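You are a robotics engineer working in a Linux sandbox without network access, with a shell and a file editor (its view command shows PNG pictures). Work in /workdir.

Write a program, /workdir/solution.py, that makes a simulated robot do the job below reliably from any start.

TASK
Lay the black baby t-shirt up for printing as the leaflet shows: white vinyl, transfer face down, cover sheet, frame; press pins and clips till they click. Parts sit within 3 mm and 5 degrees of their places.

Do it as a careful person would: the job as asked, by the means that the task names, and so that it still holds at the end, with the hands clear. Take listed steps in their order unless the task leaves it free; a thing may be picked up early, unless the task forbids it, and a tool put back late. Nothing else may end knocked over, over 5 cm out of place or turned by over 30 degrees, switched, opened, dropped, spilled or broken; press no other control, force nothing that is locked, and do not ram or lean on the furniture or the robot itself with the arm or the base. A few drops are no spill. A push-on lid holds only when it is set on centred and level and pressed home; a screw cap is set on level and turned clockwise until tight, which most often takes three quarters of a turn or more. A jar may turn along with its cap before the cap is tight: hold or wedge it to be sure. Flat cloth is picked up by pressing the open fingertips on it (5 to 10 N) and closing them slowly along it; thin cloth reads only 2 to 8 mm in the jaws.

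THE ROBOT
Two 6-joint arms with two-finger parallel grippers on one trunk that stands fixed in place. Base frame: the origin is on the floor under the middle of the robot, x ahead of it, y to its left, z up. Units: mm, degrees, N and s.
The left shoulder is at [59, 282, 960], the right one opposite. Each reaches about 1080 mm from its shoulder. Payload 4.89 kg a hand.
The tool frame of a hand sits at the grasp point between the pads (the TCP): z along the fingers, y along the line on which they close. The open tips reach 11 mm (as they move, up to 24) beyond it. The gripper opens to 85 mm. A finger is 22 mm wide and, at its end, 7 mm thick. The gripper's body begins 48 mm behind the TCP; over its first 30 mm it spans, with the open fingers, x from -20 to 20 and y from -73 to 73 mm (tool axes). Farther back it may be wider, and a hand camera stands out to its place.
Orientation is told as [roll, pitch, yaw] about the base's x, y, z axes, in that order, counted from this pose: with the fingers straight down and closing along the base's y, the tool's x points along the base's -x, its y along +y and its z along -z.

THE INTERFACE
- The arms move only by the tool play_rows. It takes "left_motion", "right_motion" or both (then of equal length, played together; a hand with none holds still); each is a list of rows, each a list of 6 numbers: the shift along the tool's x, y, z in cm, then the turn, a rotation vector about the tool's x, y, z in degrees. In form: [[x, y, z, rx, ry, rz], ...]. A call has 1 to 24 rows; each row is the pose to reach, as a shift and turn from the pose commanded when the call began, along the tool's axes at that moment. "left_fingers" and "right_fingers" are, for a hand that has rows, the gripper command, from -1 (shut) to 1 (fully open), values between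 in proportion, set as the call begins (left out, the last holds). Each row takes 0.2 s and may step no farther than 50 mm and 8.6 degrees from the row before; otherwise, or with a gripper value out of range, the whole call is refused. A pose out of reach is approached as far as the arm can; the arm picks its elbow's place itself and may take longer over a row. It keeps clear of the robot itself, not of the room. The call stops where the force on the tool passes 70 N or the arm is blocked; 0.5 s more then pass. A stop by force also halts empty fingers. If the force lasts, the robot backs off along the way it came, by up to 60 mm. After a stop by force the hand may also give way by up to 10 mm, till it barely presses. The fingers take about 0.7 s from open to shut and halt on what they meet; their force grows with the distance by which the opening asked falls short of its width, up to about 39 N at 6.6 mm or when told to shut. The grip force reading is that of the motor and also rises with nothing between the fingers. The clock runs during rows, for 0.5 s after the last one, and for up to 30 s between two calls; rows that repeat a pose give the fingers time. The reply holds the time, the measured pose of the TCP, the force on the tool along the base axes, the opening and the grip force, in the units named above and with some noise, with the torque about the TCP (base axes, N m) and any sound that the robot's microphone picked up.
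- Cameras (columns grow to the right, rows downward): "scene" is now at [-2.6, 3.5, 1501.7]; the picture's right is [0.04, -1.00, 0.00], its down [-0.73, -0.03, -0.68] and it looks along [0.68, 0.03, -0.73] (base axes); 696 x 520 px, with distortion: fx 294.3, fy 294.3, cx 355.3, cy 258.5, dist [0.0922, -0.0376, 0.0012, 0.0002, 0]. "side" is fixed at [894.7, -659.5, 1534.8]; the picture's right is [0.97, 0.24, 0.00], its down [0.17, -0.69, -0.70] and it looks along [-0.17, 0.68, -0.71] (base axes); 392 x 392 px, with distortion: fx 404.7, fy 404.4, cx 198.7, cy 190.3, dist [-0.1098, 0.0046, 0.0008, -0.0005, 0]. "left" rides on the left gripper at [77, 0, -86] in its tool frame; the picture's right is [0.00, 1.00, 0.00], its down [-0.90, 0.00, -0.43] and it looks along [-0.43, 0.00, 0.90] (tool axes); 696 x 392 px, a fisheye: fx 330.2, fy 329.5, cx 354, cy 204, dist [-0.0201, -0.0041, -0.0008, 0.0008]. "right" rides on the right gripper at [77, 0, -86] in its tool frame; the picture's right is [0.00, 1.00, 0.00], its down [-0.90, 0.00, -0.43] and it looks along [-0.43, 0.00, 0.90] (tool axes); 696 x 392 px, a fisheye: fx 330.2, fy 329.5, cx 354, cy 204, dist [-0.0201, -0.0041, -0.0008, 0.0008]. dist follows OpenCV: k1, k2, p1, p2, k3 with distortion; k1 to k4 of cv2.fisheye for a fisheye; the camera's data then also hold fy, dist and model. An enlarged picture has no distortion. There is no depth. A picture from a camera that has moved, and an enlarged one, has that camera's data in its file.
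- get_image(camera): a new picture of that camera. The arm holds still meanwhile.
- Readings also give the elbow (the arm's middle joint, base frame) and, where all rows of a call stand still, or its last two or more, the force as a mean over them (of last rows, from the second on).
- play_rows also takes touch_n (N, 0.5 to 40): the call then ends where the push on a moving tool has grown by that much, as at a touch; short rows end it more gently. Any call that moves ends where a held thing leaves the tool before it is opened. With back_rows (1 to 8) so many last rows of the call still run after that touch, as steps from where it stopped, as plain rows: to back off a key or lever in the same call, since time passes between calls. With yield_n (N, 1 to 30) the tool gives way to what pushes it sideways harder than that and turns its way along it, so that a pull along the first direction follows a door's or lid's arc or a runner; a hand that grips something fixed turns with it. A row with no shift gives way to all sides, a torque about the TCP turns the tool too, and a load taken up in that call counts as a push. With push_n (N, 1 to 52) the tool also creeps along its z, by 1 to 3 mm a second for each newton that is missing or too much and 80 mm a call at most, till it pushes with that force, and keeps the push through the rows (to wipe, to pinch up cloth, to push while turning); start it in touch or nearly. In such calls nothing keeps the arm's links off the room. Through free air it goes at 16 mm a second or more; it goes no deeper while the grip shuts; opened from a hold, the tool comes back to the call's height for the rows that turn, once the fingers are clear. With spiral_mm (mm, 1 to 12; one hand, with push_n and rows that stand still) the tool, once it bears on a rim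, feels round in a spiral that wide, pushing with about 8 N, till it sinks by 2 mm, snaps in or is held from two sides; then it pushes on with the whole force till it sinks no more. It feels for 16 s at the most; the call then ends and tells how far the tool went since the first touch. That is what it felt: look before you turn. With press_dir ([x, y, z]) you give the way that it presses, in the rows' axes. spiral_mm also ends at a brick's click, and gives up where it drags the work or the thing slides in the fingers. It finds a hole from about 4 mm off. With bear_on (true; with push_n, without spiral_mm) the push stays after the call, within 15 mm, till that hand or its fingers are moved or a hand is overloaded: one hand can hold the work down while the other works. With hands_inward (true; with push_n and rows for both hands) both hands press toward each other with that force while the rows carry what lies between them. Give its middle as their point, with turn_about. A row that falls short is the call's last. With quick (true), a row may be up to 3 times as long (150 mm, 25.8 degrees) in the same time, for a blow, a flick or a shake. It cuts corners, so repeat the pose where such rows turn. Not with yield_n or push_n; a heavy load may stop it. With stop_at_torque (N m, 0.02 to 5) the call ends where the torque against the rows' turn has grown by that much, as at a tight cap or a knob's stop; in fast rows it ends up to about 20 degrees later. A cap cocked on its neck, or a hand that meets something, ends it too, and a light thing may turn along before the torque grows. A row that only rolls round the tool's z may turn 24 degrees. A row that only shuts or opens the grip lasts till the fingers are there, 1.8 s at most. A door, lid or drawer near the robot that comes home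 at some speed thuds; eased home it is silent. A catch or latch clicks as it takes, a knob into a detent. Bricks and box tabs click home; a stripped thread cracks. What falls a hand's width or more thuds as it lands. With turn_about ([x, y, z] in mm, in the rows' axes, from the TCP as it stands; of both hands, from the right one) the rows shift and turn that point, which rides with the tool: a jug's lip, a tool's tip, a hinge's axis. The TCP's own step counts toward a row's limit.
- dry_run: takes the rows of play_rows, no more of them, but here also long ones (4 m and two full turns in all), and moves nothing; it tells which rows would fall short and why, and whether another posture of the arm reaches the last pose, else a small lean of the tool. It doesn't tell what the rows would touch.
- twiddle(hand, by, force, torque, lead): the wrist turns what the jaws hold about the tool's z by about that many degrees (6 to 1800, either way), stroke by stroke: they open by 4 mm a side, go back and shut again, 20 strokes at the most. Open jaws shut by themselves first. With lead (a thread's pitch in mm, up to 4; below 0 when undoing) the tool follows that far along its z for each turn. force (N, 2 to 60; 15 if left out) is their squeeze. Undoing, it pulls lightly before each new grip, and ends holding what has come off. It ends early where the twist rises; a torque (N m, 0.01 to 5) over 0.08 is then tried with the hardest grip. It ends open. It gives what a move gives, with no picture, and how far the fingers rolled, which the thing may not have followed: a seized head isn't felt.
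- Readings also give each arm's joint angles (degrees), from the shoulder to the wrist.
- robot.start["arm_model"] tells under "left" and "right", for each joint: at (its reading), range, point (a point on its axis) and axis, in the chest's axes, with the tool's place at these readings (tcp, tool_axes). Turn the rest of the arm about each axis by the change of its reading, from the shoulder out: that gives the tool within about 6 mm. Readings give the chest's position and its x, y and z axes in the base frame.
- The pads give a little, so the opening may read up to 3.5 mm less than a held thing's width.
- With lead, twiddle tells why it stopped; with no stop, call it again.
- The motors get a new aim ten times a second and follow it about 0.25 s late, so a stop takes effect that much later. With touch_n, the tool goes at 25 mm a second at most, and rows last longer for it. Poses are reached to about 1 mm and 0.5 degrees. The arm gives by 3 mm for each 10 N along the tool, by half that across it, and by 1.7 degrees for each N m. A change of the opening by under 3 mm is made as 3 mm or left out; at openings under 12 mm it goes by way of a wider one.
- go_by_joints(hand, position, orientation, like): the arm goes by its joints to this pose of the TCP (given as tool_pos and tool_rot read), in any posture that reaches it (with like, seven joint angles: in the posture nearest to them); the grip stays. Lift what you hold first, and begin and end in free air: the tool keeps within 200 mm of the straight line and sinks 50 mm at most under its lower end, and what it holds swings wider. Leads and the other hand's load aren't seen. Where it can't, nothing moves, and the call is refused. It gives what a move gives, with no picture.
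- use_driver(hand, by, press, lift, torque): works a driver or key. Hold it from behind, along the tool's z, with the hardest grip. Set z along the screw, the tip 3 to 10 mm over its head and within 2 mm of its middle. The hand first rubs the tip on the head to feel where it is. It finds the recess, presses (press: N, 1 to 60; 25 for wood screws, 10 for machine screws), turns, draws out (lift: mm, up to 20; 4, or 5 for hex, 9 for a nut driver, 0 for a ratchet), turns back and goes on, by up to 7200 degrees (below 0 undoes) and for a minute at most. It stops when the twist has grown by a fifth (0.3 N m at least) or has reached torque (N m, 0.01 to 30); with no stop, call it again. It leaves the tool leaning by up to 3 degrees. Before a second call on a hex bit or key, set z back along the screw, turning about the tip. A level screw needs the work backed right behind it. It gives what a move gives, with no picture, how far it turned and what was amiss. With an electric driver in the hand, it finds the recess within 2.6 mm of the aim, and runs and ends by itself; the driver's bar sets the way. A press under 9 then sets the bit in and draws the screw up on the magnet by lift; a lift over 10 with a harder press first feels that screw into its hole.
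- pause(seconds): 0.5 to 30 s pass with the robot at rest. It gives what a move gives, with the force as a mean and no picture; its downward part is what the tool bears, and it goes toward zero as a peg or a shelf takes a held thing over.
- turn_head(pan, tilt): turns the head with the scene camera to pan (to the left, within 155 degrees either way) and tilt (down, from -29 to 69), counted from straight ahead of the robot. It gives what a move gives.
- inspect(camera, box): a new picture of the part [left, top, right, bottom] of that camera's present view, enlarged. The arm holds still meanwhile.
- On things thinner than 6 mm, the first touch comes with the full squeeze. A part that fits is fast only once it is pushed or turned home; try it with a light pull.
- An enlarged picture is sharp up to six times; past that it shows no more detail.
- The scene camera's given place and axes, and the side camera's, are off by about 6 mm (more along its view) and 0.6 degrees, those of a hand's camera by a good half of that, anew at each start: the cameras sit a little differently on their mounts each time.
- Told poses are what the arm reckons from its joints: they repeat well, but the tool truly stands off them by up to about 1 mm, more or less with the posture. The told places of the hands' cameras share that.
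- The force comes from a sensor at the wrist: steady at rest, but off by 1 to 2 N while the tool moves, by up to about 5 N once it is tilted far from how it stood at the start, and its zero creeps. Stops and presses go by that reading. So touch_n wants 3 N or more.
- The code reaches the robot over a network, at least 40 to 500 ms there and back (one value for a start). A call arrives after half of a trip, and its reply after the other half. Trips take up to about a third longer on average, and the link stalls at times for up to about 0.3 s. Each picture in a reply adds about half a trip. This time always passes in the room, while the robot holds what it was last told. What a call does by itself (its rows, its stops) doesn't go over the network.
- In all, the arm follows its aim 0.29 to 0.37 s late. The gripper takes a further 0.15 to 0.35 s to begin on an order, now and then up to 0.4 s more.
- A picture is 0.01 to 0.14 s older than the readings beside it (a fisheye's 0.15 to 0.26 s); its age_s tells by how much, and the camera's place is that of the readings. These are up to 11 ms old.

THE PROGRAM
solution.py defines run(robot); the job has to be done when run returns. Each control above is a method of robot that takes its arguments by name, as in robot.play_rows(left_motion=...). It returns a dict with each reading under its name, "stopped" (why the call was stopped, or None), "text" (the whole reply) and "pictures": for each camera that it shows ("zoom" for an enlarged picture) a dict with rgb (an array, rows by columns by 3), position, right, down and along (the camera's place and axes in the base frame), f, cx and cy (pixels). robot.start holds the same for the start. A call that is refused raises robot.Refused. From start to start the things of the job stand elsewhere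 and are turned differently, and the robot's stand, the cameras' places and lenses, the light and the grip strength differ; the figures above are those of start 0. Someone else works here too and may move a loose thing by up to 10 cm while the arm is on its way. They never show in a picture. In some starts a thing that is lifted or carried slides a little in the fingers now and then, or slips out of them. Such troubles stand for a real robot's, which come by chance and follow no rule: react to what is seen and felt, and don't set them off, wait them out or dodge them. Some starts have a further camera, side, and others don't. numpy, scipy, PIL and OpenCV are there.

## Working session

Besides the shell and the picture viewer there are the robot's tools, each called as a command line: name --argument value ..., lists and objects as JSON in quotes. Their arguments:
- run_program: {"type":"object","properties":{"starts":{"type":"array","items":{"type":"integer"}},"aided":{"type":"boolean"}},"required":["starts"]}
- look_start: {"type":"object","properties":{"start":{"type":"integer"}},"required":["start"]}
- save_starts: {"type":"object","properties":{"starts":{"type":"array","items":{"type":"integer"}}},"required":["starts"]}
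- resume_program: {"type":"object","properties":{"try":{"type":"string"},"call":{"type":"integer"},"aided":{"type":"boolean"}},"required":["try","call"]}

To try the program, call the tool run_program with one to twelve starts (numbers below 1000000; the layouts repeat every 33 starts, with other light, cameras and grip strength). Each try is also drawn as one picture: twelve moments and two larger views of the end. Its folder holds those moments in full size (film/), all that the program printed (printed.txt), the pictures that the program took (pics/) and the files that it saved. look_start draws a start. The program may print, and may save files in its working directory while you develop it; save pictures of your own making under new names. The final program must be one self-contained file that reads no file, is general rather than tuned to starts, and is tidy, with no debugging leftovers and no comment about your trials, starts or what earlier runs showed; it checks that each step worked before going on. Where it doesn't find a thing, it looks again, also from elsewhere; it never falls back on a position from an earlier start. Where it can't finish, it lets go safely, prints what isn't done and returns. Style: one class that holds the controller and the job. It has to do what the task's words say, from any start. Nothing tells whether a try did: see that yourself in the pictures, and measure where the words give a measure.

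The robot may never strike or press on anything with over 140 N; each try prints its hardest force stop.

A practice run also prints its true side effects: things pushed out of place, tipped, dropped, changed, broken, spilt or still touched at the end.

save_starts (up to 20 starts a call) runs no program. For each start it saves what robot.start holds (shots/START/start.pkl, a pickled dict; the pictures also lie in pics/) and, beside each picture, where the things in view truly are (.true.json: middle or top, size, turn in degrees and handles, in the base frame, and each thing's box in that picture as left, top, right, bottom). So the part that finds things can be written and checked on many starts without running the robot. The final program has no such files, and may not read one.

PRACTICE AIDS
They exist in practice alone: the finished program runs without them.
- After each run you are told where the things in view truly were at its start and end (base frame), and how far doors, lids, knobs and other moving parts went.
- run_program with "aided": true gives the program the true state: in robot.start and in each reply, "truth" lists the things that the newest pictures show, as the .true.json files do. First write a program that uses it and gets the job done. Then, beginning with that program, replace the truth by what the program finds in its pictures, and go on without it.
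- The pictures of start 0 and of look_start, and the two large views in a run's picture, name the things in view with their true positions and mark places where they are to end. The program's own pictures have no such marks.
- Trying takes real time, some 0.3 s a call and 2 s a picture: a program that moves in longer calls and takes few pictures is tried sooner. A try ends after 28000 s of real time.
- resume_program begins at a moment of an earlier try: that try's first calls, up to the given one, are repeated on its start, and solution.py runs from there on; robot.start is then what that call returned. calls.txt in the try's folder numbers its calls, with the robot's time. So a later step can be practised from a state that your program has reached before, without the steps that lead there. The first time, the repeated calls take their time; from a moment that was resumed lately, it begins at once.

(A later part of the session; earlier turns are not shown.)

run_program --starts '[33,34,35,36,37,38,39,40]' --aided true

```text
start 33: the program ran to its end; ended at 2079 s after 1005 calls; force stops 0; side effects: none; picture: runs/023_start33/film.png
truly, at the start (base frame, mm): silicone pad middle [731.0, 258.0, 732.0], turned -9.0 degrees; black baby t-shirt middle [980.0, 287.0, 735.0], turned -165.0 degrees; white vinyl sheet middle [789.0, -183.0, 729.0], turned -85.0 degrees; sunrise transfer card middle [930.0, -172.0, 729.0], turned -91.0 degrees; brown cover sheet middle [636.0, -187.0, 729.0], turned 79.0 degrees; hold-down frame middle [925.0, 63.0, 732.0], turned -90.0 degrees; register pin middle [636.0, 46.0, 726.0], turned 170.0 degrees; register pin middle [624.0, 153.0, 726.0], turned 83.0 degrees; push clip middle [774.0, -61.0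, 729.0], turned 2.0 degrees; push clip middle [609.0, -1.0, 729.0], turned 150.0 degrees; push clip middle [594.0, 103.0, 729.0], turned -92.0 degrees; push clip middle [846.0, 104.0, 729.0], turned 1.0 degrees; pin block middle [600.0, 265.0, 727.0], turned -90.0 degrees; grooved post middle [850.0, -382.0, 802.0], turned -90.0 degrees
truly, at the end (base frame, mm): silicone pad middle [740.0, 306.0, 732.0], turned -7.0 degrees; black baby t-shirt middle [980.0, 287.0, 735.0], turned -165.0 degrees; white vinyl sheet middle [789.0, -183.0, 729.0], turned -85.0 degrees; sunrise transfer card middle [930.0, -172.0, 729.0], turned -91.0 degrees; brown cover sheet middle [636.0, -187.0, 729.0], turned 79.0 degrees; hold-down frame middle [925.0, 63.0, 732.0], turned -90.0 degrees; register pin middle [636.0, 46.0, 726.0], turned 170.0 degrees; register pin middle [624.0, 153.0, 726.0], turned 83.0 degrees; push clip middle [774.0, -61.0, 729.0], turned 2.0 degrees; push clip middle [609.0, -1.0, 729.0], turned 150.0 degrees; push clip middle [594.0, 103.0, 729.0], turned -92.0 degrees; push clip middle [846.0, 104.0, 729.0], turned 1.0 degrees; microfibre cloth middle [732.0, 602.0, 903.0], its own corners [[608.0, 472.0, 903.0], [852.0, 476.0, 904.0], [850.0, 723.0, 903.0], [607.0, 719.0, 904.0]], 100% lying open; pin block middle [600.0, 265.0, 727.0], turned -90.0 degrees
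9464 [-2.8  0.   8.5]
[924 t=1909] dragged [-3.1  3.7  9.7]
[925 t=1911] == c73 0
[927 t=1914] MOVE pad drag left lean 0.0 w 0.0 out [ -0. -50.   0.] from [736. 282. 720.  -7.   0.] goal [736. 232. 720.  -7.   0.]
[929 t=1918] remeasure pad 0.91 [-0.18  0.19  0.17  0.    0.   -0.1 ]
[929 t=1918]    borne 0.89
[935 t=1930] drag -0.465035063379446 [-3.6 -0.4  8.9]
[936 t=1932] dragged [-2.5  4.5  9.3]
[937 t=1934] == c74 0
[939 t=1937] MOVE pad drag left lean 0.0 w 0.0 out [ -0. -50.   0.] from [736. 282. 720.  -7.   0.] goal [736. 232. 720.  -7.   0.]
[941 t=1942] remeasure pad 0.9 [ 0.1   0.04  0.27  0.    0.   -0.04]
[941 t=1942]    borne 0.88
[947 t=1954] drag -0.1358713062898005 [-3.3 -1.1  7.9]
[948 t=1957] dragged [-3.5  4.2  9.3]
[949 t=1959] == c75 0
[951 t=1961] MOVE pad drag left lean 0.0 w 0.0 out [ -4.36 -49.81   0.  ] from [736. 282. 720.  -7.   0.] goal [732. 232. 720.  -7.   0.]
[953 t=1966] remeasure pad 0.91 [-0.04  0.24  0.28  0.    0.   -0.07]
[953 t=1966]    borne 0.9
[957 t=1975] drag -0.6216031400211932 [-2.3 -0.5  8.3]
[958 t=1979] dragged [-0.2  3.6  6.9]
[959 t=1981] == c76 0
[961 t=1984] MOVE pad drag left lean 0.0 w 0.0 out [ -0. -50.   0.] from [736. 282. 720.  -7.   0.] goal [736. 232. 720.  -7.   0.]
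[963 t=1989] remeasure pad 0.9 [ 0.25  0.16  0.28  0.    0.   -0.  ]
[963 t=1989]    borne 0.88
[967 t=1998] drag -0.46654357784495915 [-2.8 -1.1  8.5]
[968 t=2000] dragged [-3.   3.7  9.1]
[969 t=2002] == c77 0
[971 t=2005] MOVE pad drag left lean 0.0 w 0.0 out [ -0. -50.   0.] from [736. 282. 720.  -7.   0.] goal [736. 232. 720.  -7.   0.]
[973 t=2010] remeasure pad 0.91 [ 0.16  0.25  0.07 -0.    0.   -0.08]
[973 t=2010]    borne 0.89
[980 t=2023] drag -0.33565131903355905 [-2.4 -1.2  8.7]
[981 t=2026] dragged [-3.1  4.4  9.2]
[982 t=2028] == c78 0
[984 t=2030] MOVE pad drag left lean 0.0 w 0.0 out [ -0. -50.   0.] from [736. 282. 720.  -7.   0.] goal [736. 232. 720.  -7.   0.]
[986 t=2036] remeasure pad 0.91 [-0.03  0.04  0.18  0.    0.   -0.06]
[986 t=2036]    borne 0.88
[990 t=2045] drag -0.41438806918222326 [-2.5 -0.8  8.2]
[991 t=2047] dragged [-2.3  4.4  8.5]
[992 t=2049] == c79 0
[994 t=2052] MOVE pad drag left lean 0.0 w 0.0 out [ -0. -50.   0.] from [736. 282. 720.  -7.   0.] goal [736. 232. 720.  -7.   0.]
[996 t=2057] remeasure pad 0.91 [ 0.17 -0.11  0.06 -0.    0.   -0.08]
[996 t=2057]    borne 0.88
[1001 t=2068] drag -0.4628016810856934 [-2.5 -0.9  8.5]
[1002 t=2070] dragged [-2.6  4.7  8.9]
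laid 0 cpu 253 wall 2108

start 34: the program crashed; ended at 1309 s after 505 calls; force stops 0; side effects: none; picture: runs/023_start34/film.png
truly, at the start (base frame, mm): silicone pad middle [731.0, 148.0, 732.0], turned -92.0 degrees; black baby t-shirt middle [1024.0, 151.0, 735.0], turned -39.0 degrees; white vinyl sheet middle [788.0, -326.0, 729.0], turned -92.0 degrees; sunrise transfer card middle [930.0, -322.0, 729.0], turned -91.0 degrees; brown cover sheet middle [649.0, -321.0, 729.0], turned -89.0 degrees; hold-down frame middle [912.0, -111.0, 732.0], turned -77.0 degrees; register pin middle [857.0, 72.0, 726.0], turned 148.0 degrees; register pin middle [650.0, -60.0, 726.0], turned -107.0 degrees; push clip middle [588.0, -12.0, 729.0], turned 118.0 degrees; push clip middle [602.0, -171.0, 729.0], turned -173.0 degrees; push clip middle [591.0, 215.0, 729.0], turned -112.0 degrees; push clip middle [559.0, -330.0, 729.0], turned 169.0 degrees; pin block middle [600.0, 115.0, 727.0], turned -90.0 degrees; grooved post middle [850.0, -532.0, 802.0], turned -90.0 degrees; microfibre cloth middle [732.0, 452.0, 903.0], its own corners [[608.0, 322.0, 903.0], [852.0, 326.0, 904.0], [850.0, 573.0, 903.0], [607.0, 569.0, 904.0]], 100% lying open; sponge middle [910.0, 340.0, 916.0]
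truly, at the end (base frame, mm): silicone pad middle [766.0, -102.0, 757.0], turned -94.0 degrees; black baby t-shirt middle [1024.0, 151.0, 735.0], turned -39.0 degrees; white vinyl sheet middle [788.0, -326.0, 729.0], turned -92.0 degrees; sunrise transfer card middle [930.0, -322.0, 729.0], turned -91.0 degrees; brown cover sheet middle [649.0, -321.0, 729.0], turned -89.0 degrees; hold-down frame middle [912.0, -111.0, 732.0], turned -77.0 degrees; register pin middle [732.0, -173.0, 756.0], turned -96.0 degrees; register pin middle [654.0, -98.0, 726.0], turned -14.0 degrees; push clip middle [588.0, -12.0, 729.0], turned 118.0 degrees; push clip middle [602.0, -171.0, 729.0], turned -173.0 degrees; push clip middle [591.0, 215.0, 729.0], turned -112.0 degrees; push clip middle [559.0, -330.0, 729.0], turned 169.0 degrees; pin block middle [600.0, 115.0, 727.0], turned -90.0 degrees; microfibre cloth middle [732.0, 452.0, 903.0], its own corners [[608.0, 322.0, 903.0], [852.0, 326.0, 904.0], [850.0, 573.0, 903.0], [607.0, 569.0, 904.0]], 100% lying open; leaflet middle [1076.0, -210.0, 865.0], turned -90.0 degrees
truly, parts that move: small spray bottle trigger turns from 0 (shut) to 20 (open) degrees: -0 at the start, -0 to -0 on the way, -0 at the end
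055] MOVE pin 2 drag left lean 0.0 w 0.0 out [ -24.55 -117.46    0.  ] from [ 659.  -71.  728. -102.   95.] goal [ 641. -159.  728. -102.   95.]
[422 t=1072] remeasure pin 2 0.68 [-0.    0.59 -0.2   0.1   0.    0.  ]
[427 t=1083] drag -1.1158542471463306 [-2.5  2.2  8.3]
[428 t=1087] dragged [-0.3 -0.3  0.4]
[429 t=1089] == c12 2
[431 t=1092] not where it was pin 2
[446 t=1130] stock [] {'platen': [732.0, -100.0], 'shirt': [1018.0, 143.0], 'vinyl': [798.0, -326.0], 'transfer': [940.0, -322.0], 'cover': [659.0, -321.0], 'frame': [912.0, -111.0], 'clip 1': [602.0, -171.0], 'clip 2': [588.0, -12.0], 'clip 3': [591.0, 216.0], 'clip 4': [559.0, -330.0], 'pin 2': [654.0, -97.0], 'block': [599.0, 115.0]}
[448 t=1140] SETBACK no way was found to take the pin 2
[465 t=1188] stock [] {'platen': [732.0, -100.0], 'shirt': [1018.0, 143.0], 'vinyl': [798.0, -326.0], 'transfer': [940.0, -322.0], 'cover': [658.0, -321.0], 'frame': [912.0, -111.0], 'clip 1': [602.0, -171.0], 'clip 2': [559.0, -330.0], 'clip 3': [588.0, -12.0], 'clip 4': [591.0, 215.0], 'pin 2': [654.0, -98.0], 'block': [600.0, 115.0]}
[465 t=1188] == c13 2
[467 t=1197] SETBACK no way was found to take the pin 2
[484 t=1245] stock [] {'platen': [732.0, -100.0], 'shirt': [1018.0, 142.0], 'vinyl': [798.0, -326.0], 'transfer': [940.0, -322.0], 'cover': [658.0, -321.0], 'frame': [912.0, -111.0], 'clip 1': [591.0, 215.0], 'clip 2': [602.0, -171.0], 'clip 3': [559.0, -330.0], 'clip 4': [589.0, -12.0], 'pin 2': [654.0, -98.0], 'block': [600.0, 115.0]}
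[484 t=1245] == c14 2
[486 t=1252] SETBACK no way was found to take the pin 2
[503 t=1299] stock [] {'platen': [732.0, -100.0], 'shirt': [1017.0, 143.0], 'vinyl': [798.0, -326.0], 'transfer': [940.0, -322.0], 'cover': [658.0, -321.0], 'frame': [912.0, -111.0], 'clip 1': [591.0, 215.0], 'clip 2': [601.0, -171.0], 'clip 3': [559.0, -331.0], 'clip 4': [588.0, -12.0], 'pin 2': [654.0, -98.0], 'block': [600.0, 115.0]}
[503 t=1299] == c15 2
[505 t=1308] SETBACK no way was found to take the pin 2
laid 2 cpu 102 wall 1202
Traceback (most recent call last):
  File "solution.py", line 1790, in run
    J.lay_up()
    ~~~~~~~~^^
  File "solution.py", line 1727, in lay_up
    raise RuntimeError(str(setback)) from None
RuntimeError: no way was found to take the pin 2

start 35: the program crashed; ended at 270 s after 116 calls; force stops 0; side effects: none; picture: runs/023_start35/film.png
truly, at the start (base frame, mm): silicone pad middle [774.0, 252.0, 732.0], turned -92.0 degrees; black baby t-shirt middle [1009.0, 302.0, 735.0], turned 140.0 degrees; white vinyl sheet middle [835.0, -186.0, 729.0], turned -95.0 degrees; sunrise transfer card middle [980.0, -172.0, 729.0], turned -91.0 degrees; brown cover sheet middle [680.0, -165.0, 729.0], turned -100.0 degrees; hold-down frame middle [936.0, 41.0, 732.0], turned -86.0 degrees; register pin middle [670.0, -50.0, 726.0], turned 179.0 degrees; register pin middle [657.0, 382.0, 726.0], turned 75.0 degrees; push clip middle [647.0, 196.0, 729.0], turned 131.0 degrees; push clip middle [630.0, 120.0, 729.0], turned -2.0 degrees; push clip middle [699.0, 75.0, 729.0], turned -39.0 degrees; push clip middle [643.0, -8.0, 729.0], turned 114.0 degrees; pin block middle [650.0, 265.0, 727.0], turned -90.0 degrees; grooved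 post middle [900.0, -382.0, 802.0], turned -90.0 degrees
truly, at the end (base frame, mm): silicone pad middle [807.0, 50.0, 755.0], turned -90.0 degrees; black baby t-shirt middle [1009.0, 302.0, 735.0], turned 140.0 degrees; white vinyl sheet middle [835.0, -186.0, 729.0], turned -95.0 degrees; sunrise transfer card middle [980.0, -172.0, 729.0], turned -91.0 degrees; brown cover sheet middle [680.0, -165.0, 729.0], turned -100.0 degrees; hold-down frame middle [936.0, 41.0, 732.0], turned -86.0 degrees; register pin middle [782.0, -23.0, 756.0], turned -88.0 degrees; register pin middle [657.0, 382.0, 726.0], turned 75.0 degrees; push clip middle [647.0, 196.0, 729.0], turned 131.0 degrees; push clip middle [630.0, 120.0, 729.0], turned -2.0 degrees; push clip middle [699.0, 75.0, 729.0], turned -39.0 degrees; push clip middle [643.0, -8.0, 729.0], turned 114.0 degrees; pin block middle [650.0, 265.0, 727.0], turned -90.0 degrees; microfibre cloth middle [782.0, 602.0, 903.0], its own corners [[658.0, 472.0, 903.0], [902.0, 476.0, 904.0], [900.0, 723.0, 903.0], [657.0, 719.0, 904.0]], 100% lying open; sponge middle [960.0, 490.0, 916.0]
 1.   -1.4   0.01  0.1 ]
[71 t=172] platen 0.78 [-0.69  0.17  0.1  -0.    0.   -0.05]
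[73 t=175]       true-model pad [-0.1 -0.3 -1. ] tilt 1 0 yaw -90.0 -90
[73 t=175] hold 0.51 [ 0.04  0.   -0.35  1.03 -0.12  0.02]
[73 t=175] platen 0.83 [-0.61  0.2   0.32 -0.    0.   -0.07]
[76 t=180] laid True [-0.02 -0.49  5.38  0.08  0.03 -0.04]
[79 t=184] rests 0.79 [ 0.48  0.8   2.58 -0.13 -0.49 -0.17]
[79 t=184]       true-model pad [ 0.5 -0.5 -4.7] tilt 0 0 yaw -90.0 -90
[79 t=184] == c1 1
[81 t=189] MOVE pin 1 lay right lean -40.0 w 8.0 out [0. 0. 0.] from [694. -51. 728. 179.  95.] goal [782. -23. 731.  90.   0.]
[86 t=206] remeasure pin 1 0.49 [0.   0.18 0.73 0.07 0.   0.  ]
[88 t=213] down True [ 0.06 -0.18 -0.39] [ 0.1 -0.1  1.3]
[89 t=215] width 8.0 42.8 [-0.6  0.   0.8]
[91 t=219] lifted 8.0 [-0.2 -0.3 -0.1] [0.05, -0.05, -0.02]
[92 t=219]       true-model pin 1 [-0.1  0.8 -0.4] tilt 95 95 yaw 167.0 178
[95 t=228]       true-model pin 1 [ 0.5  0.5 -0.5] tilt 1 0 yaw -89.0 90
[97 t=230]       true-model pin 1 [-0.2  0.4 -0.8] tilt 1 0 yaw -89.0 90
[105 t=244]    >> heard: snap 85.2 8.0
[105 t=244]    push 0@8.4 5@8.4 4@7.1 8@6.2 11@5.5 13@5.0 16@4.0 12@0.3
[105 t=244] pushed True [ 0.33 -0.85  0.56 -0.19 -0.7   0.06] 8.0
[111 t=252]       true-model pin 1 [-0.3  0.1  1.3] tilt 1 0 yaw -88.0 90
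[111 t=252] == c2 2
[116 t=269] MOVE pin 2 shift left lean -30.0 w 13.0 out [0. 0. 0.] from [649. 361. 728.  70.  95.] goal [ 732.  217.  728. -135.   95.]
laid 2 cpu 12 wall 252
Traceback (most recent call last):
  File "solution.py", line 1790, in run
    J.lay_up()
    ~~~~~~~~^^
  File "solution.py", line 1722, in lay_up
    self.advance(self.kind(waiting[0]))
    ~~~~~~~~~~~~^^^^^^^^^^^^^^^^^^^^^^^
  File "solution.py", line 1697, in advance
    self.pick(thing, move)
    ~~~~~~~~~^^^^^^^^^^^^^
  File "solution.py", line 1520, in pick
    tool = self.come_over(name, hold)
  File "solution.py", line 1510, in come_over
    self.travel(hold.hand, self.raised(self.things[name] @ hold.grip, self.HOVER), hold.opening)
    ~~~~~~~~~~~^^^^^^^^^^^^^^^^^^^^^^^^^^^^^^^^^^^^^^^^^^^^^^^^^^^^^^^^^^^^^^^^^^^^^^^^^^^^^^^^^
  File "solution.py", line 487, in travel
    raise RuntimeError(f"no free way for the {hand} hand")
RuntimeError: no free way for the left hand

start 36: the program crashed; ended at 570 s after 228 calls; force stops 0; side effects: none; picture: runs/023_start36/film.png
truly, at the start (base frame, mm): silicone pad middle [781.0, 348.0, 732.0], turned -94.0 degrees; black baby t-shirt middle [1004.0, 346.0, 735.0], turned -118.0 degrees; white vinyl sheet middle [835.0, -98.0, 729.0], turned -93.0 degrees; sunrise transfer card middle [980.0, -122.0, 729.0], turned -91.0 degrees; brown cover sheet middle [686.0, -118.0, 729.0], turned -94.0 degrees; hold-down frame middle [976.0, 108.0, 732.0], turned -84.0 degrees; register pin middle [798.0, 226.0, 726.0], turned 61.0 degrees; register pin middle [642.0, 249.0, 726.0], turned 171.0 degrees; push clip middle [688.0, 137.0, 729.0], turned 63.0 degrees; push clip middle [737.0, 212.0, 729.0], turned -144.0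 degrees; push clip middle [692.0, 76.0, 729.0], turned 35.0 degrees; push clip middle [694.0, 216.0, 729.0], turned 13.0 degrees; pin block middle [650.0, 315.0, 727.0], turned -90.0 degrees; microfibre cloth middle [782.0, 652.0, 903.0], its own corners [[658.0, 522.0, 903.0], [902.0, 526.0, 904.0], [900.0, 773.0, 903.0], [657.0, 769.0, 904.0]], 100% lying open; grooved post middle [900.0, -332.0, 802.0], turned -90.0 degrees; grooved post middle [962.0, -332.0, 802.0], turned -90.0 degrees
truly, at the end (base frame, mm): silicone pad middle [815.0, 99.0, 757.0], turned -94.0 degrees; black baby t-shirt middle [1004.0, 346.0, 735.0], turned -118.0 degrees; white vinyl sheet middle [835.0, -98.0, 729.0], turned -93.0 degrees; sunrise transfer card middle [980.0, -122.0, 729.0], turned -91.0 degrees; brown cover sheet middle [686.0, -118.0, 729.0], turned -94.0 degrees; hold-down frame middle [976.0, 108.0, 732.0], turned -84.0 degrees; register pin middle [814.0, 358.0, 726.0], turned 170.0 degrees; register pin middle [782.0, 27.0, 756.0], turned -88.0 degrees; push clip middle [688.0, 137.0, 729.0], turned 63.0 degrees; push clip middle [737.0, 212.0, 729.0], turned -144.0 degrees; push clip middle [692.0, 76.0, 729.0], turned 35.0 degrees; push clip middle [694.0, 216.0, 729.0], turned 13.0 degrees; pin block middle [650.0, 315.0, 727.0], turned -90.0 degrees; sponge middle [960.0, 540.0, 916.0]; microfibre cloth middle [782.0, 652.0, 903.0], its own corners [[658.0, 522.0, 903.0], [902.0, 526.0, 904.0], [900.0, 773.0, 903.0], [657.0, 769.0, 904.0]], 100% lying open; small spray bottle middle [1100.0, 570.0, 1012.0], turned -90.0 degrees
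truly, parts that move: small spray bottle trigger turns from 0 (shut) to 20 (open) degrees: -0 at the start, -0 to -0 on the way, -0 at the end
6.1 10@5.5 11@4.6 9@2.1 10@0.5
[134 t=318] pushed True [ 0.32 -0.17  0.61 -0.15 -0.4   0.33] 8.1
[141 t=328]       true-model pin 1 [-0.   0.2  1.2] tilt 0 0 yaw -88.0 90
[141 t=328] == c3 2
[150 t=354] SETBACK the pin 2 could not be measured
[165 t=391] stock [] {'platen': [782.0, 100.0], 'shirt': [995.0, 350.0], 'vinyl': [845.0, -98.0], 'transfer': [990.0, -122.0], 'cover': [696.0, -119.0], 'frame': [976.0, 108.0], 'clip 1': [737.0, 212.0], 'clip 2': [693.0, 75.0], 'clip 3': [694.0, 215.0], 'clip 4': [688.0, 138.0], 'pin 2': [799.0, 226.0], 'block': [650.0, 315.0]}
[165 t=391] == c4 2
[174 t=420] SETBACK the pin 2 could not be measured
[189 t=457] stock [] {'platen': [782.0, 100.0], 'shirt': [995.0, 350.0], 'vinyl': [845.0, -98.0], 'transfer': [990.0, -122.0], 'cover': [696.0, -119.0], 'frame': [977.0, 108.0], 'clip 1': [737.0, 212.0], 'clip 2': [694.0, 215.0], 'clip 3': [692.0, 76.0], 'clip 4': [689.0, 139.0], 'pin 2': [799.0, 226.0], 'block': [650.0, 315.0]}
[189 t=457] == c5 2
[198 t=485] SETBACK the pin 2 could not be measured
[213 t=522] stock [] {'platen': [782.0, 100.0], 'shirt': [995.0, 350.0], 'vinyl': [845.0, -98.0], 'transfer': [989.0, -122.0], 'cover': [695.0, -119.0], 'frame': [977.0, 108.0], 'clip 1': [737.0, 211.0], 'clip 2': [693.0, 215.0], 'clip 3': [692.0, 76.0], 'clip 4': [688.0, 138.0], 'pin 2': [798.0, 226.0], 'block': [650.0, 315.0]}
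[213 t=522] == c6 2
[218 t=541] MOVE pin 2 shift left lean -0.0 w 13.0 out [0. 0. 0.] from [818. 213. 728. 150.  95.] goal [ 827.  346.  728. -120.   95.]
[220 t=547] remeasure pin 2 0.27 [ 0.   -0.2  -0.15  0.39  0.   -0.  ]
[222 t=555] down True [ 0.12  0.12 -1.11] [-0.8  0.   0.1]
[223 t=557] width 7.6 33.3 [-0.6 -0.7  0.2]
[225 t=560] lifted 7.6 [-0.2 -0.1 -1.5] [0.02, -0.05, -0.03]
[226 t=560]       true-model pin 2 [-0.2 -0.2  0.2] tilt 95 95 yaw 61.0 150
[228 t=570]    >> stopped in row 17 (left hand): the held thing left the tool; the commanded pose is now the measured one 0.0 85.3
[228 t=570] SETBACK the pin 2 left the fingers
laid 2 cpu 35 wall 527
Traceback (most recent call last):
  File "solution.py", line 1790, in run
    J.lay_up()
    ~~~~~~~~^^
  File "solution.py", line 1727, in lay_up
    raise RuntimeError(str(setback)) from None
RuntimeError: the pin 2 left the fingers

start 37: the program crashed; ended at 1345 s after 599 calls; force stops 2, the hardest at 110 N; side effects: none; picture: runs/023_start37/film.png
truly, at the start (base frame, mm): silicone pad middle [754.0, 142.0, 732.0], turned -176.0 degrees; black baby t-shirt middle [949.0, 178.0, 735.0], turned 5.0 degrees; white vinyl sheet middle [790.0, -258.0, 729.0], turned -85.0 degrees; sunrise transfer card middle [930.0, -272.0, 729.0], turned -91.0 degrees; brown cover sheet middle [645.0, -281.0, 729.0], turned -88.0 degrees; hold-down frame middle [898.0, -50.0, 732.0], turned -94.0 degrees; register pin middle [633.0, -61.0, 726.0], turned 48.0 degrees; register pin middle [638.0, 100.0, 726.0], turned -123.0 degrees; push clip middle [609.0, 252.0, 729.0], turned 96.0 degrees; push clip middle [585.0, 95.0, 729.0], turned 112.0 degrees; push clip middle [604.0, -141.0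, 729.0], turned -12.0 degrees; push clip middle [557.0, -188.0, 729.0], turned 36.0 degrees; microfibre cloth middle [732.0, 502.0, 903.0], its own corners [[608.0, 372.0, 903.0], [852.0, 376.0, 904.0], [850.0, 623.0, 903.0], [607.0, 619.0, 904.0]], 100% lying open; sponge middle [910.0, 390.0, 916.0]; grooved post middle [850.0, -482.0, 802.0], turned -90.0 degrees; small spray bottle middle [1050.0, 420.0, 1012.0], turned -90.0 degrees
truly, at the end (base frame, mm): silicone pad middle [757.0, -51.0, 755.0], turned -90.0 degrees; black baby t-shirt middle [834.0, 116.0, 748.0], turned 11.0 degrees; white vinyl sheet middle [790.0, -258.0, 729.0], turned -85.0 degrees; sunrise transfer card middle [930.0, -272.0, 729.0], turned -91.0 degrees; brown cover sheet middle [645.0, -281.0, 729.0], turned -88.0 degrees; hold-down frame middle [898.0, -50.0, 732.0], turned -94.0 degrees; register pin middle [732.0, 23.0, 756.0], turned -102.0 degrees; register pin middle [732.0, -123.0, 756.0], turned -96.0 degrees; push clip middle [609.0, 252.0, 729.0], turned 96.0 degrees; push clip middle [585.0, 95.0, 729.0], turned 112.0 degrees; push clip middle [604.0, -141.0, 729.0], turned -12.0 degrees; push clip middle [557.0, -188.0, 729.0], turned 36.0 degrees; pin block middle [600.0, 165.0, 727.0], turned -90.0 degrees; sponge middle [910.0, 390.0, 916.0]; leaflet middle [1076.0, -160.0, 865.0], turned -90.0 degrees; microfibre cloth middle [732.0, 502.0, 903.0], its own corners [[608.0, 372.0, 903.0], [852.0, 376.0, 904.0], [850.0, 623.0, 903.0], [607.0, 619.0, 904.0]], 100% lying open
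] SETBACK the shirt is not in the fingers as it should be
[581 t=1301] stock [] {'platen': [733.0, -49.0], 'shirt': [874.0, 159.0], 'vinyl': [800.0, -257.0], 'transfer': [940.0, -272.0], 'cover': [654.0, -281.0], 'frame': [898.0, -49.0], 'clip 1': [586.0, 97.0], 'clip 2': [558.0, -187.0], 'clip 3': [609.0, 253.0], 'clip 4': [605.0, -140.0], 'block': [600.0, 166.0]}
[581 t=1301] == c35 3
[585 t=1316] MOVE shirt shift left lean -16.0 w 36 out [0. 0. 0.] from [876. 140. 720.   4.   0.] goal [830. 168. 720. 105.   0.]
[587 t=1323] remeasure shirt 0.76 [-0.67  0.02 -0.29 -0.   -0.   -0.1 ]
[587 t=1323]    borne 0.72
[592 t=1333] down False [-0.26 -0.31 -0.01] [ 0.7 -1.  -1.2]
[593 t=1335] width 36.0 18.4 [ 0.1 -1.3 -1. ]
[595 t=1339] lifted 36.0 [ 0.6 -0.7 -2.6] [0.25, 0.07, 0.0]
[596 t=1339]       true-model shirt [  0.1  -0.2 -13.7] tilt 9 0 yaw 4.0 4
[596 t=1339] hold 0.34 [-0.07  0.02 -0.13 -1.28 -0.76 -0.35]
[597 t=1342]    >> stops so far: 1, the hardest at 79 N | stopped in row 8 (left hand): the force on the tool passed its limit at 79 N (the readings are from after the stop); the commanded pose is now the measured one 36.7 85.3
[598 t=1344]    >> stops so far: 2, the hardest at 110 N | stopped in row 4 (left hand): the force on the tool passed its limit at 110 N (the readings are from after the stop); the commanded pose is now the measured one 37.1 85.3
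[599 t=1345]    >> stops so far: 2, the hardest at 110 N | stopped in row 3 (left hand): the held thing left the tool; the commanded pose is now the measured one 31.6 85.3
laid 3 cpu 200 wall 1352
Traceback (most recent call last):
  File "solution.py", line 1790, in run
    J.lay_up()
    ~~~~~~~~^^
  File "solution.py", line 1722, in lay_up
    self.advance(self.kind(waiting[0]))
    ~~~~~~~~~~~~^^^^^^^^^^^^^^^^^^^^^^^
  File "solution.py", line 1699, in advance
    self.set_down(move.goal)
    ~~~~~~~~~~~~~^^^^^^^^^^^
  File "solution.py", line 1569, in set_down
    self.travel(hand, self.raised(self.carry_pose(goal), self.lifts(name)[-1][2]))
    ~~~~~~~~~~~^^^^^^^^^^^^^^^^^^^^^^^^^^^^^^^^^^^^^^^^^^^^^^^^^^^^^^^^^^^^^^^^^^^
  File "solution.py", line 491, in travel
    raise RuntimeError(f"the {hand} hand does not get to its place")
RuntimeError: the left hand does not get to its place

start 38: the program ran to its end; ended at 1030 s after 439 calls; force stops 0; side effects: none; picture: runs/023_start38/film.png
truly, at the start (base frame, mm): silicone pad middle [732.0, 145.0, 732.0], turned -88.0 degrees; black baby t-shirt middle [990.0, 186.0, 735.0], turned 126.0 degrees; white vinyl sheet middle [778.0, -281.0, 729.0], turned -91.0 degrees; sunrise transfer card middle [930.0, -272.0, 729.0], turned -91.0 degrees; brown cover sheet middle [635.0, -223.0, 729.0], turned -94.0 degrees; hold-down frame middle [918.0, -60.0, 732.0], turned -96.0 degrees; register pin middle [848.0, 191.0, 726.0], turned -90.0 degrees; register pin middle [748.0, 262.0, 726.0], turned 103.0 degrees; push clip middle [617.0, 244.0, 729.0], turned 98.0 degrees; push clip middle [597.0, 79.0, 729.0], turned -105.0 degrees; push clip middle [694.0, 237.0, 729.0], turned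 -29.0 degrees; push clip middle [613.0, 12.0, 729.0], turned -140.0 degrees; microfibre cloth middle [732.0, 502.0, 903.0], its own corners [[608.0, 372.0, 903.0], [852.0, 376.0, 904.0], [850.0, 623.0, 903.0], [607.0, 619.0, 904.0]], 100% lying open; grooved post middle [850.0, -482.0, 802.0], turned -90.0 degrees; sponge middle [910.0, 390.0, 916.0]; grooved post middle [912.0, -482.0, 802.0], turned -90.0 degrees
truly, at the end (base frame, mm): silicone pad middle [756.0, -50.0, 755.0], turned -90.0 degrees; black baby t-shirt middle [761.0, -50.0, 764.0], turned -90.0 degrees; white vinyl sheet middle [723.0, -50.0, 771.0], turned -90.0 degrees; sunrise transfer card middle [722.0, -51.0, 772.0], turned -90.0 degrees; brown cover sheet middle [722.0, -50.0, 773.0], turned -90.0 degrees; hold-down frame middle [732.0, -51.0, 777.0], turned -90.0 degrees; register pin middle [732.0, -123.0, 756.0], turned -91.0 degrees; register pin middle [732.0, 23.0, 756.0], turned -117.0 degrees; push clip middle [775.0, -142.0, 778.0], turned -172.0 degrees; push clip middle [689.0, 42.0, 778.0], turned 164.0 degrees; push clip middle [775.0, 42.0, 778.0], turned -119.0 degrees; push clip middle [689.0, -142.0, 778.0], turned 175.0 degrees; microfibre cloth middle [732.0, 502.0, 903.0], its own corners [[608.0, 372.0, 903.0], [852.0, 376.0, 904.0], [850.0, 623.0, 903.0], [607.0, 619.0, 904.0]], 100% lying open; pin block middle [600.0, 165.0, 727.0], turned -90.0 degrees
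truly, parts that move: small spray bottle trigger turns from 0 (shut) to 20 (open) degrees: -0 at the start, -0 to -0 on the way, -0 at the end; right double base unit door turns from 0 (shut) to 108 (open) degrees: 0 at the start, 0 to 0 on the way, 0 at the end
1.  770.  -45.    0.]
[344 t=824] remeasure clip 1 1.0 [-0.84  0.44  0.01 -0.   -0.   -0.  ]
[346 t=832] down False [ 0.21  0.15 -0.05] [ 0.4 -0.4  0.7]
[347 t=833] width 16.1 39.9 [ 0.5 -0.6  0.9]
[349 t=837] lifted 16.1 [0.7 0.1 0. ] [-0.02, 0.05, -0.03]
[350 t=837]       true-model clip 1 [-0.2 -1.  -0.4] tilt 0 0 yaw -140.0 0
[354 t=851]       true-model clip 1 [-0.5 -0.5 -0.1] tilt 0 0 yaw 175.0 -45
[358 t=857]       true-model clip 1 [-0.2 -0.7 -0.6] tilt 0 0 yaw 175.0 -45
[366 t=872]    >> heard: snap 16.1 84.7
[366 t=872]    push 2@1.1 5@1.0 8@1.0 12@0.9 16@0.9 20@0.8 23@0.8 25@-0.1
[366 t=872] pushed True [-0.11  0.14 -0.09  0.02  0.1  -0.23] 16.1
[374 t=883]       true-model clip 1 [-0.1 -0.5 -0.5] tilt 0 0 yaw 175.0 -45
[374 t=883] == c12 10
[377 t=895] MOVE clip 4 lay left lean -0.0 w 16.0 out [0. 0. 0.] from [693. 236. 721.   0.   0.] goal [775.  43. 770. -90.   0.]
[380 t=907] remeasure clip 4 0.98 [ 0.39  0.85  0.01 -0.   -0.    0.  ]
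[382 t=914] down False [ 0.26 -0.65 -0.65] [ 0.7 -0.1  0.5]
[383 t=916] width 16.1 40.0 [ 0.6 -0.2  0.7]
[385 t=920] lifted 16.1 [ 0.9  0.  -0.4] [0.0, 0.09, -0.03]
[386 t=920]       true-model clip 4 [ 0.4 -1.1 -0.7] tilt 0 0 yaw -29.0 0
[388 t=924]       true-model clip 4 [ 0.2 -0.6 -0.3] tilt 0 0 yaw -119.0 -90
[390 t=927]       true-model clip 4 [-0.  -0.5 -1. ] tilt 0 0 yaw -119.0 -90
[396 t=939]    >> heard: snap 16.1 84.7
[396 t=939]    push 2@1.1 5@1.0 8@0.9 12@0.8 16@0.8 17@0.0
[396 t=939] pushed True [-0.34  0.02  0.01  0.22  0.05 -0.13] 16.1
[402 t=947]       true-model clip 4 [-0.1 -0.5 -0.5] tilt 0 0 yaw -119.0 -90
[402 t=947] == c13 11
[404 t=952] MOVE clip 3 lay right lean -10.0 w 16.0 out [0. 0. 0.] from [617. 243. 721.  -0.   0.] goal [ 775. -141.  770.   90.    0.]
[409 t=970] remeasure clip 3 0.96 [-0.81 -0.28 -0.01  0.   -0.    0.  ]
[411 t=977] down False [ 0.13  0.31 -0.18] [-0.4 -0.4  0. ]
[412 t=979] width 16.1 39.2 [-0.4 -0.4  0.5]
[414 t=983] lifted 16.1 [-0.8 -0.3  0.1] [0.08, -0.08, -0.02]
[415 t=983]       true-model clip 3 [ 0.5  1.6 -0.7] tilt 0 0 yaw 98.0 0
[418 t=991]       true-model clip 3 [-1.1  1.1 -0.8] tilt 0 0 yaw -172.0 90
[423 t=999]       true-model clip 3 [-0.6  0.8 -0.2] tilt 0 0 yaw -172.0 90
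[430 t=1012]    >> heard: snap 85.2 15.6
[430 t=1012]    push 1@1.5 5@1.5 8@1.4 12@1.4 16@1.3 21@1.3 23@0.3
[430 t=1012] pushed True [-0.27 -0.87  0.3  -0.01 -0.22  0.21] 15.6
[437 t=1022]       true-model clip 3 [-0.1 -0.5 -0.5] tilt 0 0 yaw -172.0 90
laid 12 cpu 55 wall 1054

start 39: the program ran to its end; ended at 1219 s after 551 calls; force stops 0; side effects: none; picture: runs/023_start39/film.png
truly, at the start (base frame, mm): silicone pad middle [757.0, 123.0, 732.0], turned -86.0 degrees; black baby t-shirt middle [965.0, 117.0, 735.0], turned -94.0 degrees; white vinyl sheet middle [781.0, -314.0, 729.0], turned -90.0 degrees; sunrise transfer card middle [924.0, -308.0, 729.0], turned -98.0 degrees; brown cover sheet middle [642.0, -326.0, 729.0], turned -94.0 degrees; hold-down frame middle [901.0, -96.0, 732.0], turned -92.0 degrees; register pin middle [653.0, -61.0, 726.0], turned 98.0 degrees; register pin middle [738.0, 16.0, 726.0], turned -21.0 degrees; push clip middle [647.0, -178.0, 729.0], turned 70.0 degrees; push clip middle [632.0, 193.0, 729.0], turned -51.0 degrees; push clip middle [610.0, -92.0, 729.0], turned -34.0 degrees; push clip middle [613.0, -28.0, 729.0], turned 29.0 degrees; microfibre cloth middle [732.0, 452.0, 903.0], its own corners [[608.0, 322.0, 903.0], [852.0, 326.0, 904.0], [850.0, 573.0, 903.0], [607.0, 569.0, 904.0]], 100% lying open; pin block middle [600.0, 115.0, 727.0], turned -90.0 degrees; sponge middle [910.0, 340.0, 916.0]; grooved post middle [850.0, -532.0, 802.0], turned -90.0 degrees
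truly, at the end (base frame, mm): silicone pad middle [757.0, -99.0, 757.0], turned -90.0 degrees; black baby t-shirt middle [760.0, -100.0, 766.0], turned -89.0 degrees; white vinyl sheet middle [721.0, -101.0, 772.0], turned -90.0 degrees; sunrise transfer card middle [722.0, -101.0, 773.0], turned -90.0 degrees; brown cover sheet middle [722.0, -100.0, 774.0], turned -90.0 degrees; hold-down frame middle [732.0, -99.0, 778.0], turned -90.0 degrees; register pin middle [732.0, -173.0, 757.0], turned -59.0 degrees; register pin middle [732.0, -27.0, 756.0], turned -86.0 degrees; push clip middle [775.0, -192.0, 779.0], turned 40.0 degrees; push clip middle [689.0, -192.0, 778.0], turned -81.0 degrees; push clip middle [689.0, -8.0, 778.0], turned -63.0 degrees; push clip middle [775.0, -8.0, 779.0], turned -15.0 degrees; microfibre cloth middle [732.0, 452.0, 903.0], its own corners [[608.0, 322.0, 903.0], [852.0, 326.0, 904.0], [850.0, 573.0, 903.0], [607.0, 569.0, 904.0]], 100% lying open
truly, parts that move: small spray bottle trigger turns from 0 (shut) to 20 (open) degrees: -0 at the start, -0 to -0 on the way, -0 at the end; right double base unit door turns from 0 (shut) to 108 (open) degrees: 0 at the start, 0 to 0 on the way, 0 at the end
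.55 -0.4   0.01  0.   -0.    0.  ]
[456 t=1037] down False [-0.41 -0.33  0.47] [0.3 0.  0. ]
[457 t=1039] width 15.9 48.9 [0.6 0.1 0.5]
[459 t=1042] lifted 15.9 [ 0.1  0.2 -0.2] [0.0, 0.04, 0.01]
[460 t=1042]       true-model clip 3 [-0.9 -0.5 -1. ] tilt 0 0 yaw 29.0 0
[464 t=1056]       true-model clip 3 [-0.9 -0.  -2. ] tilt 0 0 yaw -16.0 -45
[469 t=1063]       true-model clip 3 [-1.2 -0.5 -1.1] tilt 0 0 yaw -16.0 -45
[475 t=1074]    >> heard: snap 15.9 84.9
[475 t=1074]    push 1@1.3 4@1.2 8@1.2 11@1.1 15@1.2 17@0.1
[475 t=1074] pushed True [ 0.67 -0.26  0.1   0.03  0.2   0.28] 15.9
[483 t=1084]       true-model clip 3 [-0.7 -0.6 -1.4] tilt 0 0 yaw -16.0 -45
[483 t=1084] == c16 10
[486 t=1098] MOVE clip 4 lay right lean -10.0 w 16.0 out [0. 0. 0.] from [632. 193. 721.  -0.   0.] goal [ 690. -191.  770.  -30.    0.]
[491 t=1116] remeasure clip 4 1.0 [-0.84 -0.33 -0.01  0.   -0.    0.  ]
[494 t=1125] down False [ 0.6   0.52 -0.36] [0.2 0.6 0. ]
[495 t=1126] width 15.9 48.8 [0.4 0.8 0.1]
[497 t=1130] lifted 15.9 [ 0.6  0.8 -0.5] [-0.1, 0.07, 0.0]
[498 t=1130]       true-model clip 4 [ 0.4  0.8 -1.6] tilt 0 0 yaw -51.0 0
[500 t=1135]       true-model clip 4 [ 1.4  0.5 -1.6] tilt 0 0 yaw -81.0 -30
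[502 t=1138]       true-model clip 4 [ 1.1  0.3 -2. ] tilt 0 0 yaw -81.0 -30
[510 t=1152]    >> heard: snap, pop 85.2 15.9
[510 t=1152]    push 0@2.1 4@2.1 8@2.0 12@1.9 16@1.9 20@1.7 24@1.3 26@-0.1
[510 t=1152] pushed True [-0.17 -0.06 -0.09  0.25 -0.37  0.22] 15.9
[517 t=1161]       true-model clip 4 [-0.8 -0.5 -1.4] tilt 0 0 yaw -81.0 -30
[517 t=1161] == c17 11
[519 t=1163] MOVE clip 1 lay right lean 0.0 w 16.0 out [0. 0. 0.] from [ 648. -178.  721.    0.    0.] goal [ 776. -191.  770.  -30.    0.]
[521 t=1167] remeasure clip 1 1.0 [-1.36 -0.57 -0.01  0.   -0.   -0.  ]
[525 t=1177] down False [-0.53 -0.34  0.68] [0.1 0.5 0.5]
[526 t=1179] width 15.6 48.8 [0.3 1.  0.6]
[528 t=1182] lifted 15.6 [ 0.3  0.5 -0.2] [-0.07, 0.04, -0.01]
[529 t=1182]       true-model clip 1 [ 0.9  0.3 -1.4] tilt 0 0 yaw 70.0 0
[531 t=1186]       true-model clip 1 [ 0.5 -0.5 -1. ] tilt 0 0 yaw 40.0 -30
[534 t=1190]       true-model clip 1 [ 0.8 -0.7 -0.9] tilt 0 0 yaw 40.0 -30
[541 t=1202]    >> heard: snap 85.2 15.6
[541 t=1202]    push 0@2.0 4@1.9 8@1.8 12@1.7 16@1.7 20@1.6 23@0.8
[541 t=1202] pushed True [-0.33  0.36  0.81  0.05 -0.3  -0.04] 15.6
[547 t=1210]    >> heard: pop 85.2 26.4
[549 t=1212]       true-model clip 1 [-0.8 -0.6 -0.4] tilt 0 0 yaw 40.0 -30
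laid 12 cpu 81 wall 1253

start 40: the program crashed; ended at 487 s after 219 calls; force stops 0; side effects: none; picture: runs/023_start40/film.png
truly, at the start (base frame, mm): silicone pad middle [784.0, 153.0, 732.0], turned -90.0 degrees; black baby t-shirt middle [1015.0, 206.0, 735.0], turned -43.0 degrees; white vinyl sheet middle [836.0, -289.0, 729.0], turned -87.0 degrees; sunrise transfer card middle [980.0, -272.0, 729.0], turned -91.0 degrees; brown cover sheet middle [693.0, -270.0, 729.0], turned -91.0 degrees; hold-down frame middle [957.0, -65.0, 732.0], turned 85.0 degrees; register pin middle [686.0, 28.0, 726.0], turned -43.0 degrees; register pin middle [629.0, -58.0, 726.0], turned -159.0 degrees; push clip middle [808.0, 255.0, 729.0], turned -62.0 degrees; push clip middle [654.0, 246.0, 729.0], turned 83.0 degrees; push clip middle [687.0, -22.0, 729.0], turned 63.0 degrees; push clip middle [600.0, -216.0, 729.0], turned 44.0 degrees; microfibre cloth middle [782.0, 502.0, 903.0], its own corners [[658.0, 372.0, 903.0], [902.0, 376.0, 904.0], [900.0, 623.0, 903.0], [657.0, 619.0, 904.0]], 100% lying open; pin block middle [650.0, 165.0, 727.0], turned -90.0 degrees; sponge middle [960.0, 390.0, 916.0]
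truly, at the end (base frame, mm): silicone pad middle [814.0, -51.0, 757.0], turned -94.0 degrees; black baby t-shirt middle [1015.0, 206.0, 735.0], turned -43.0 degrees; white vinyl sheet middle [836.0, -289.0, 729.0], turned -87.0 degrees; sunrise transfer card middle [980.0, -272.0, 729.0], turned -91.0 degrees; brown cover sheet middle [693.0, -270.0, 729.0], turned -91.0 degrees; hold-down frame middle [957.0, -65.0, 732.0], turned 85.0 degrees; register pin middle [686.0, 28.0, 726.0], turned -43.0 degrees; register pin middle [782.0, -124.0, 756.0], turned -90.0 degrees; push clip middle [808.0, 255.0, 729.0], turned -62.0 degrees; push clip middle [654.0, 246.0, 729.0], turned 83.0 degrees; push clip middle [687.0, -22.0, 729.0], turned 63.0 degrees; push clip middle [600.0, -216.0, 729.0], turned 44.0 degrees; pin block middle [650.0, 165.0, 727.0], turned -90.0 degrees
w 13.0 out [0. 0. 0.] from [671.  44. 728. -48.  95.] goal [640.  74. 729. -90.  95.]
[150 t=312] remeasure pin 2 0.2 [-0.    0.55 -0.01 -0.7  -0.    0.  ]
[150 t=312] SETBACK the pin 2 is not where it was
[166 t=345] stock [] {'platen': [782.0, -50.0], 'shirt': [1007.0, 198.0], 'vinyl': [846.0, -289.0], 'transfer': [989.0, -272.0], 'cover': [703.0, -270.0], 'frame': [956.0, -66.0], 'clip 1': [807.0, 256.0], 'clip 2': [688.0, -23.0], 'clip 3': [600.0, -217.0], 'clip 4': [653.0, 246.0], 'pin 2': [686.0, 28.0], 'block': [649.0, 165.0]}
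[166 t=345] == c4 2
[168 t=354] MOVE pin 2 shift left lean -0.0 w 13.0 out [0. 0. 0.] from [671.  44. 728. -47.  95.] goal [640.  74. 729. -90.  95.]
[173 t=370] remeasure pin 2 0.23 [-0.    0.32  0.04 -0.67 -0.    0.  ]
[173 t=370] SETBACK the pin 2 is not where it was
[189 t=403] stock [] {'platen': [782.0, -50.0], 'shirt': [1007.0, 199.0], 'vinyl': [846.0, -289.0], 'transfer': [989.0, -272.0], 'cover': [703.0, -270.0], 'frame': [957.0, -66.0], 'clip 1': [807.0, 256.0], 'clip 2': [688.0, -23.0], 'clip 3': [600.0, -217.0], 'clip 4': [653.0, 247.0], 'pin 2': [687.0, 27.0], 'block': [649.0, 165.0]}
[189 t=403] == c5 2
[191 t=412] MOVE pin 2 shift left lean -0.0 w 13.0 out [0. 0. 0.] from [670.  44. 728. -47.  95.] goal [640.  74. 729. -90.  95.]
[196 t=428] remeasure pin 2 0.18 [-0.    0.53  0.02 -0.67 -0.    0.  ]
[196 t=428] SETBACK the pin 2 is not where it was
[212 t=461] stock [] {'platen': [782.0, -50.0], 'shirt': [1007.0, 198.0], 'vinyl': [846.0, -289.0], 'transfer': [989.0, -273.0], 'cover': [703.0, -270.0], 'frame': [957.0, -66.0], 'clip 1': [808.0, 256.0], 'clip 2': [688.0, -23.0], 'clip 3': [600.0, -217.0], 'clip 4': [653.0, 246.0], 'pin 2': [686.0, 28.0], 'block': [649.0, 164.0]}
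[212 t=461] == c6 2
[214 t=471] MOVE pin 2 shift left lean -0.0 w 13.0 out [0. 0. 0.] from [670.  44. 728. -47.  95.] goal [640.  74. 729. -90.  95.]
[219 t=487] remeasure pin 2 0.19 [-0.    0.43  0.04 -0.66 -0.    0.  ]
[219 t=487] SETBACK the pin 2 is not where it was
laid 2 cpu 41 wall 461
Traceback (most recent call last):
  File "solution.py", line 1790, in run
    J.lay_up()
    ~~~~~~~~^^
  File "solution.py", line 1727, in lay_up
    raise RuntimeError(str(setback)) from None
RuntimeError: the pin 2 is not where it was
```

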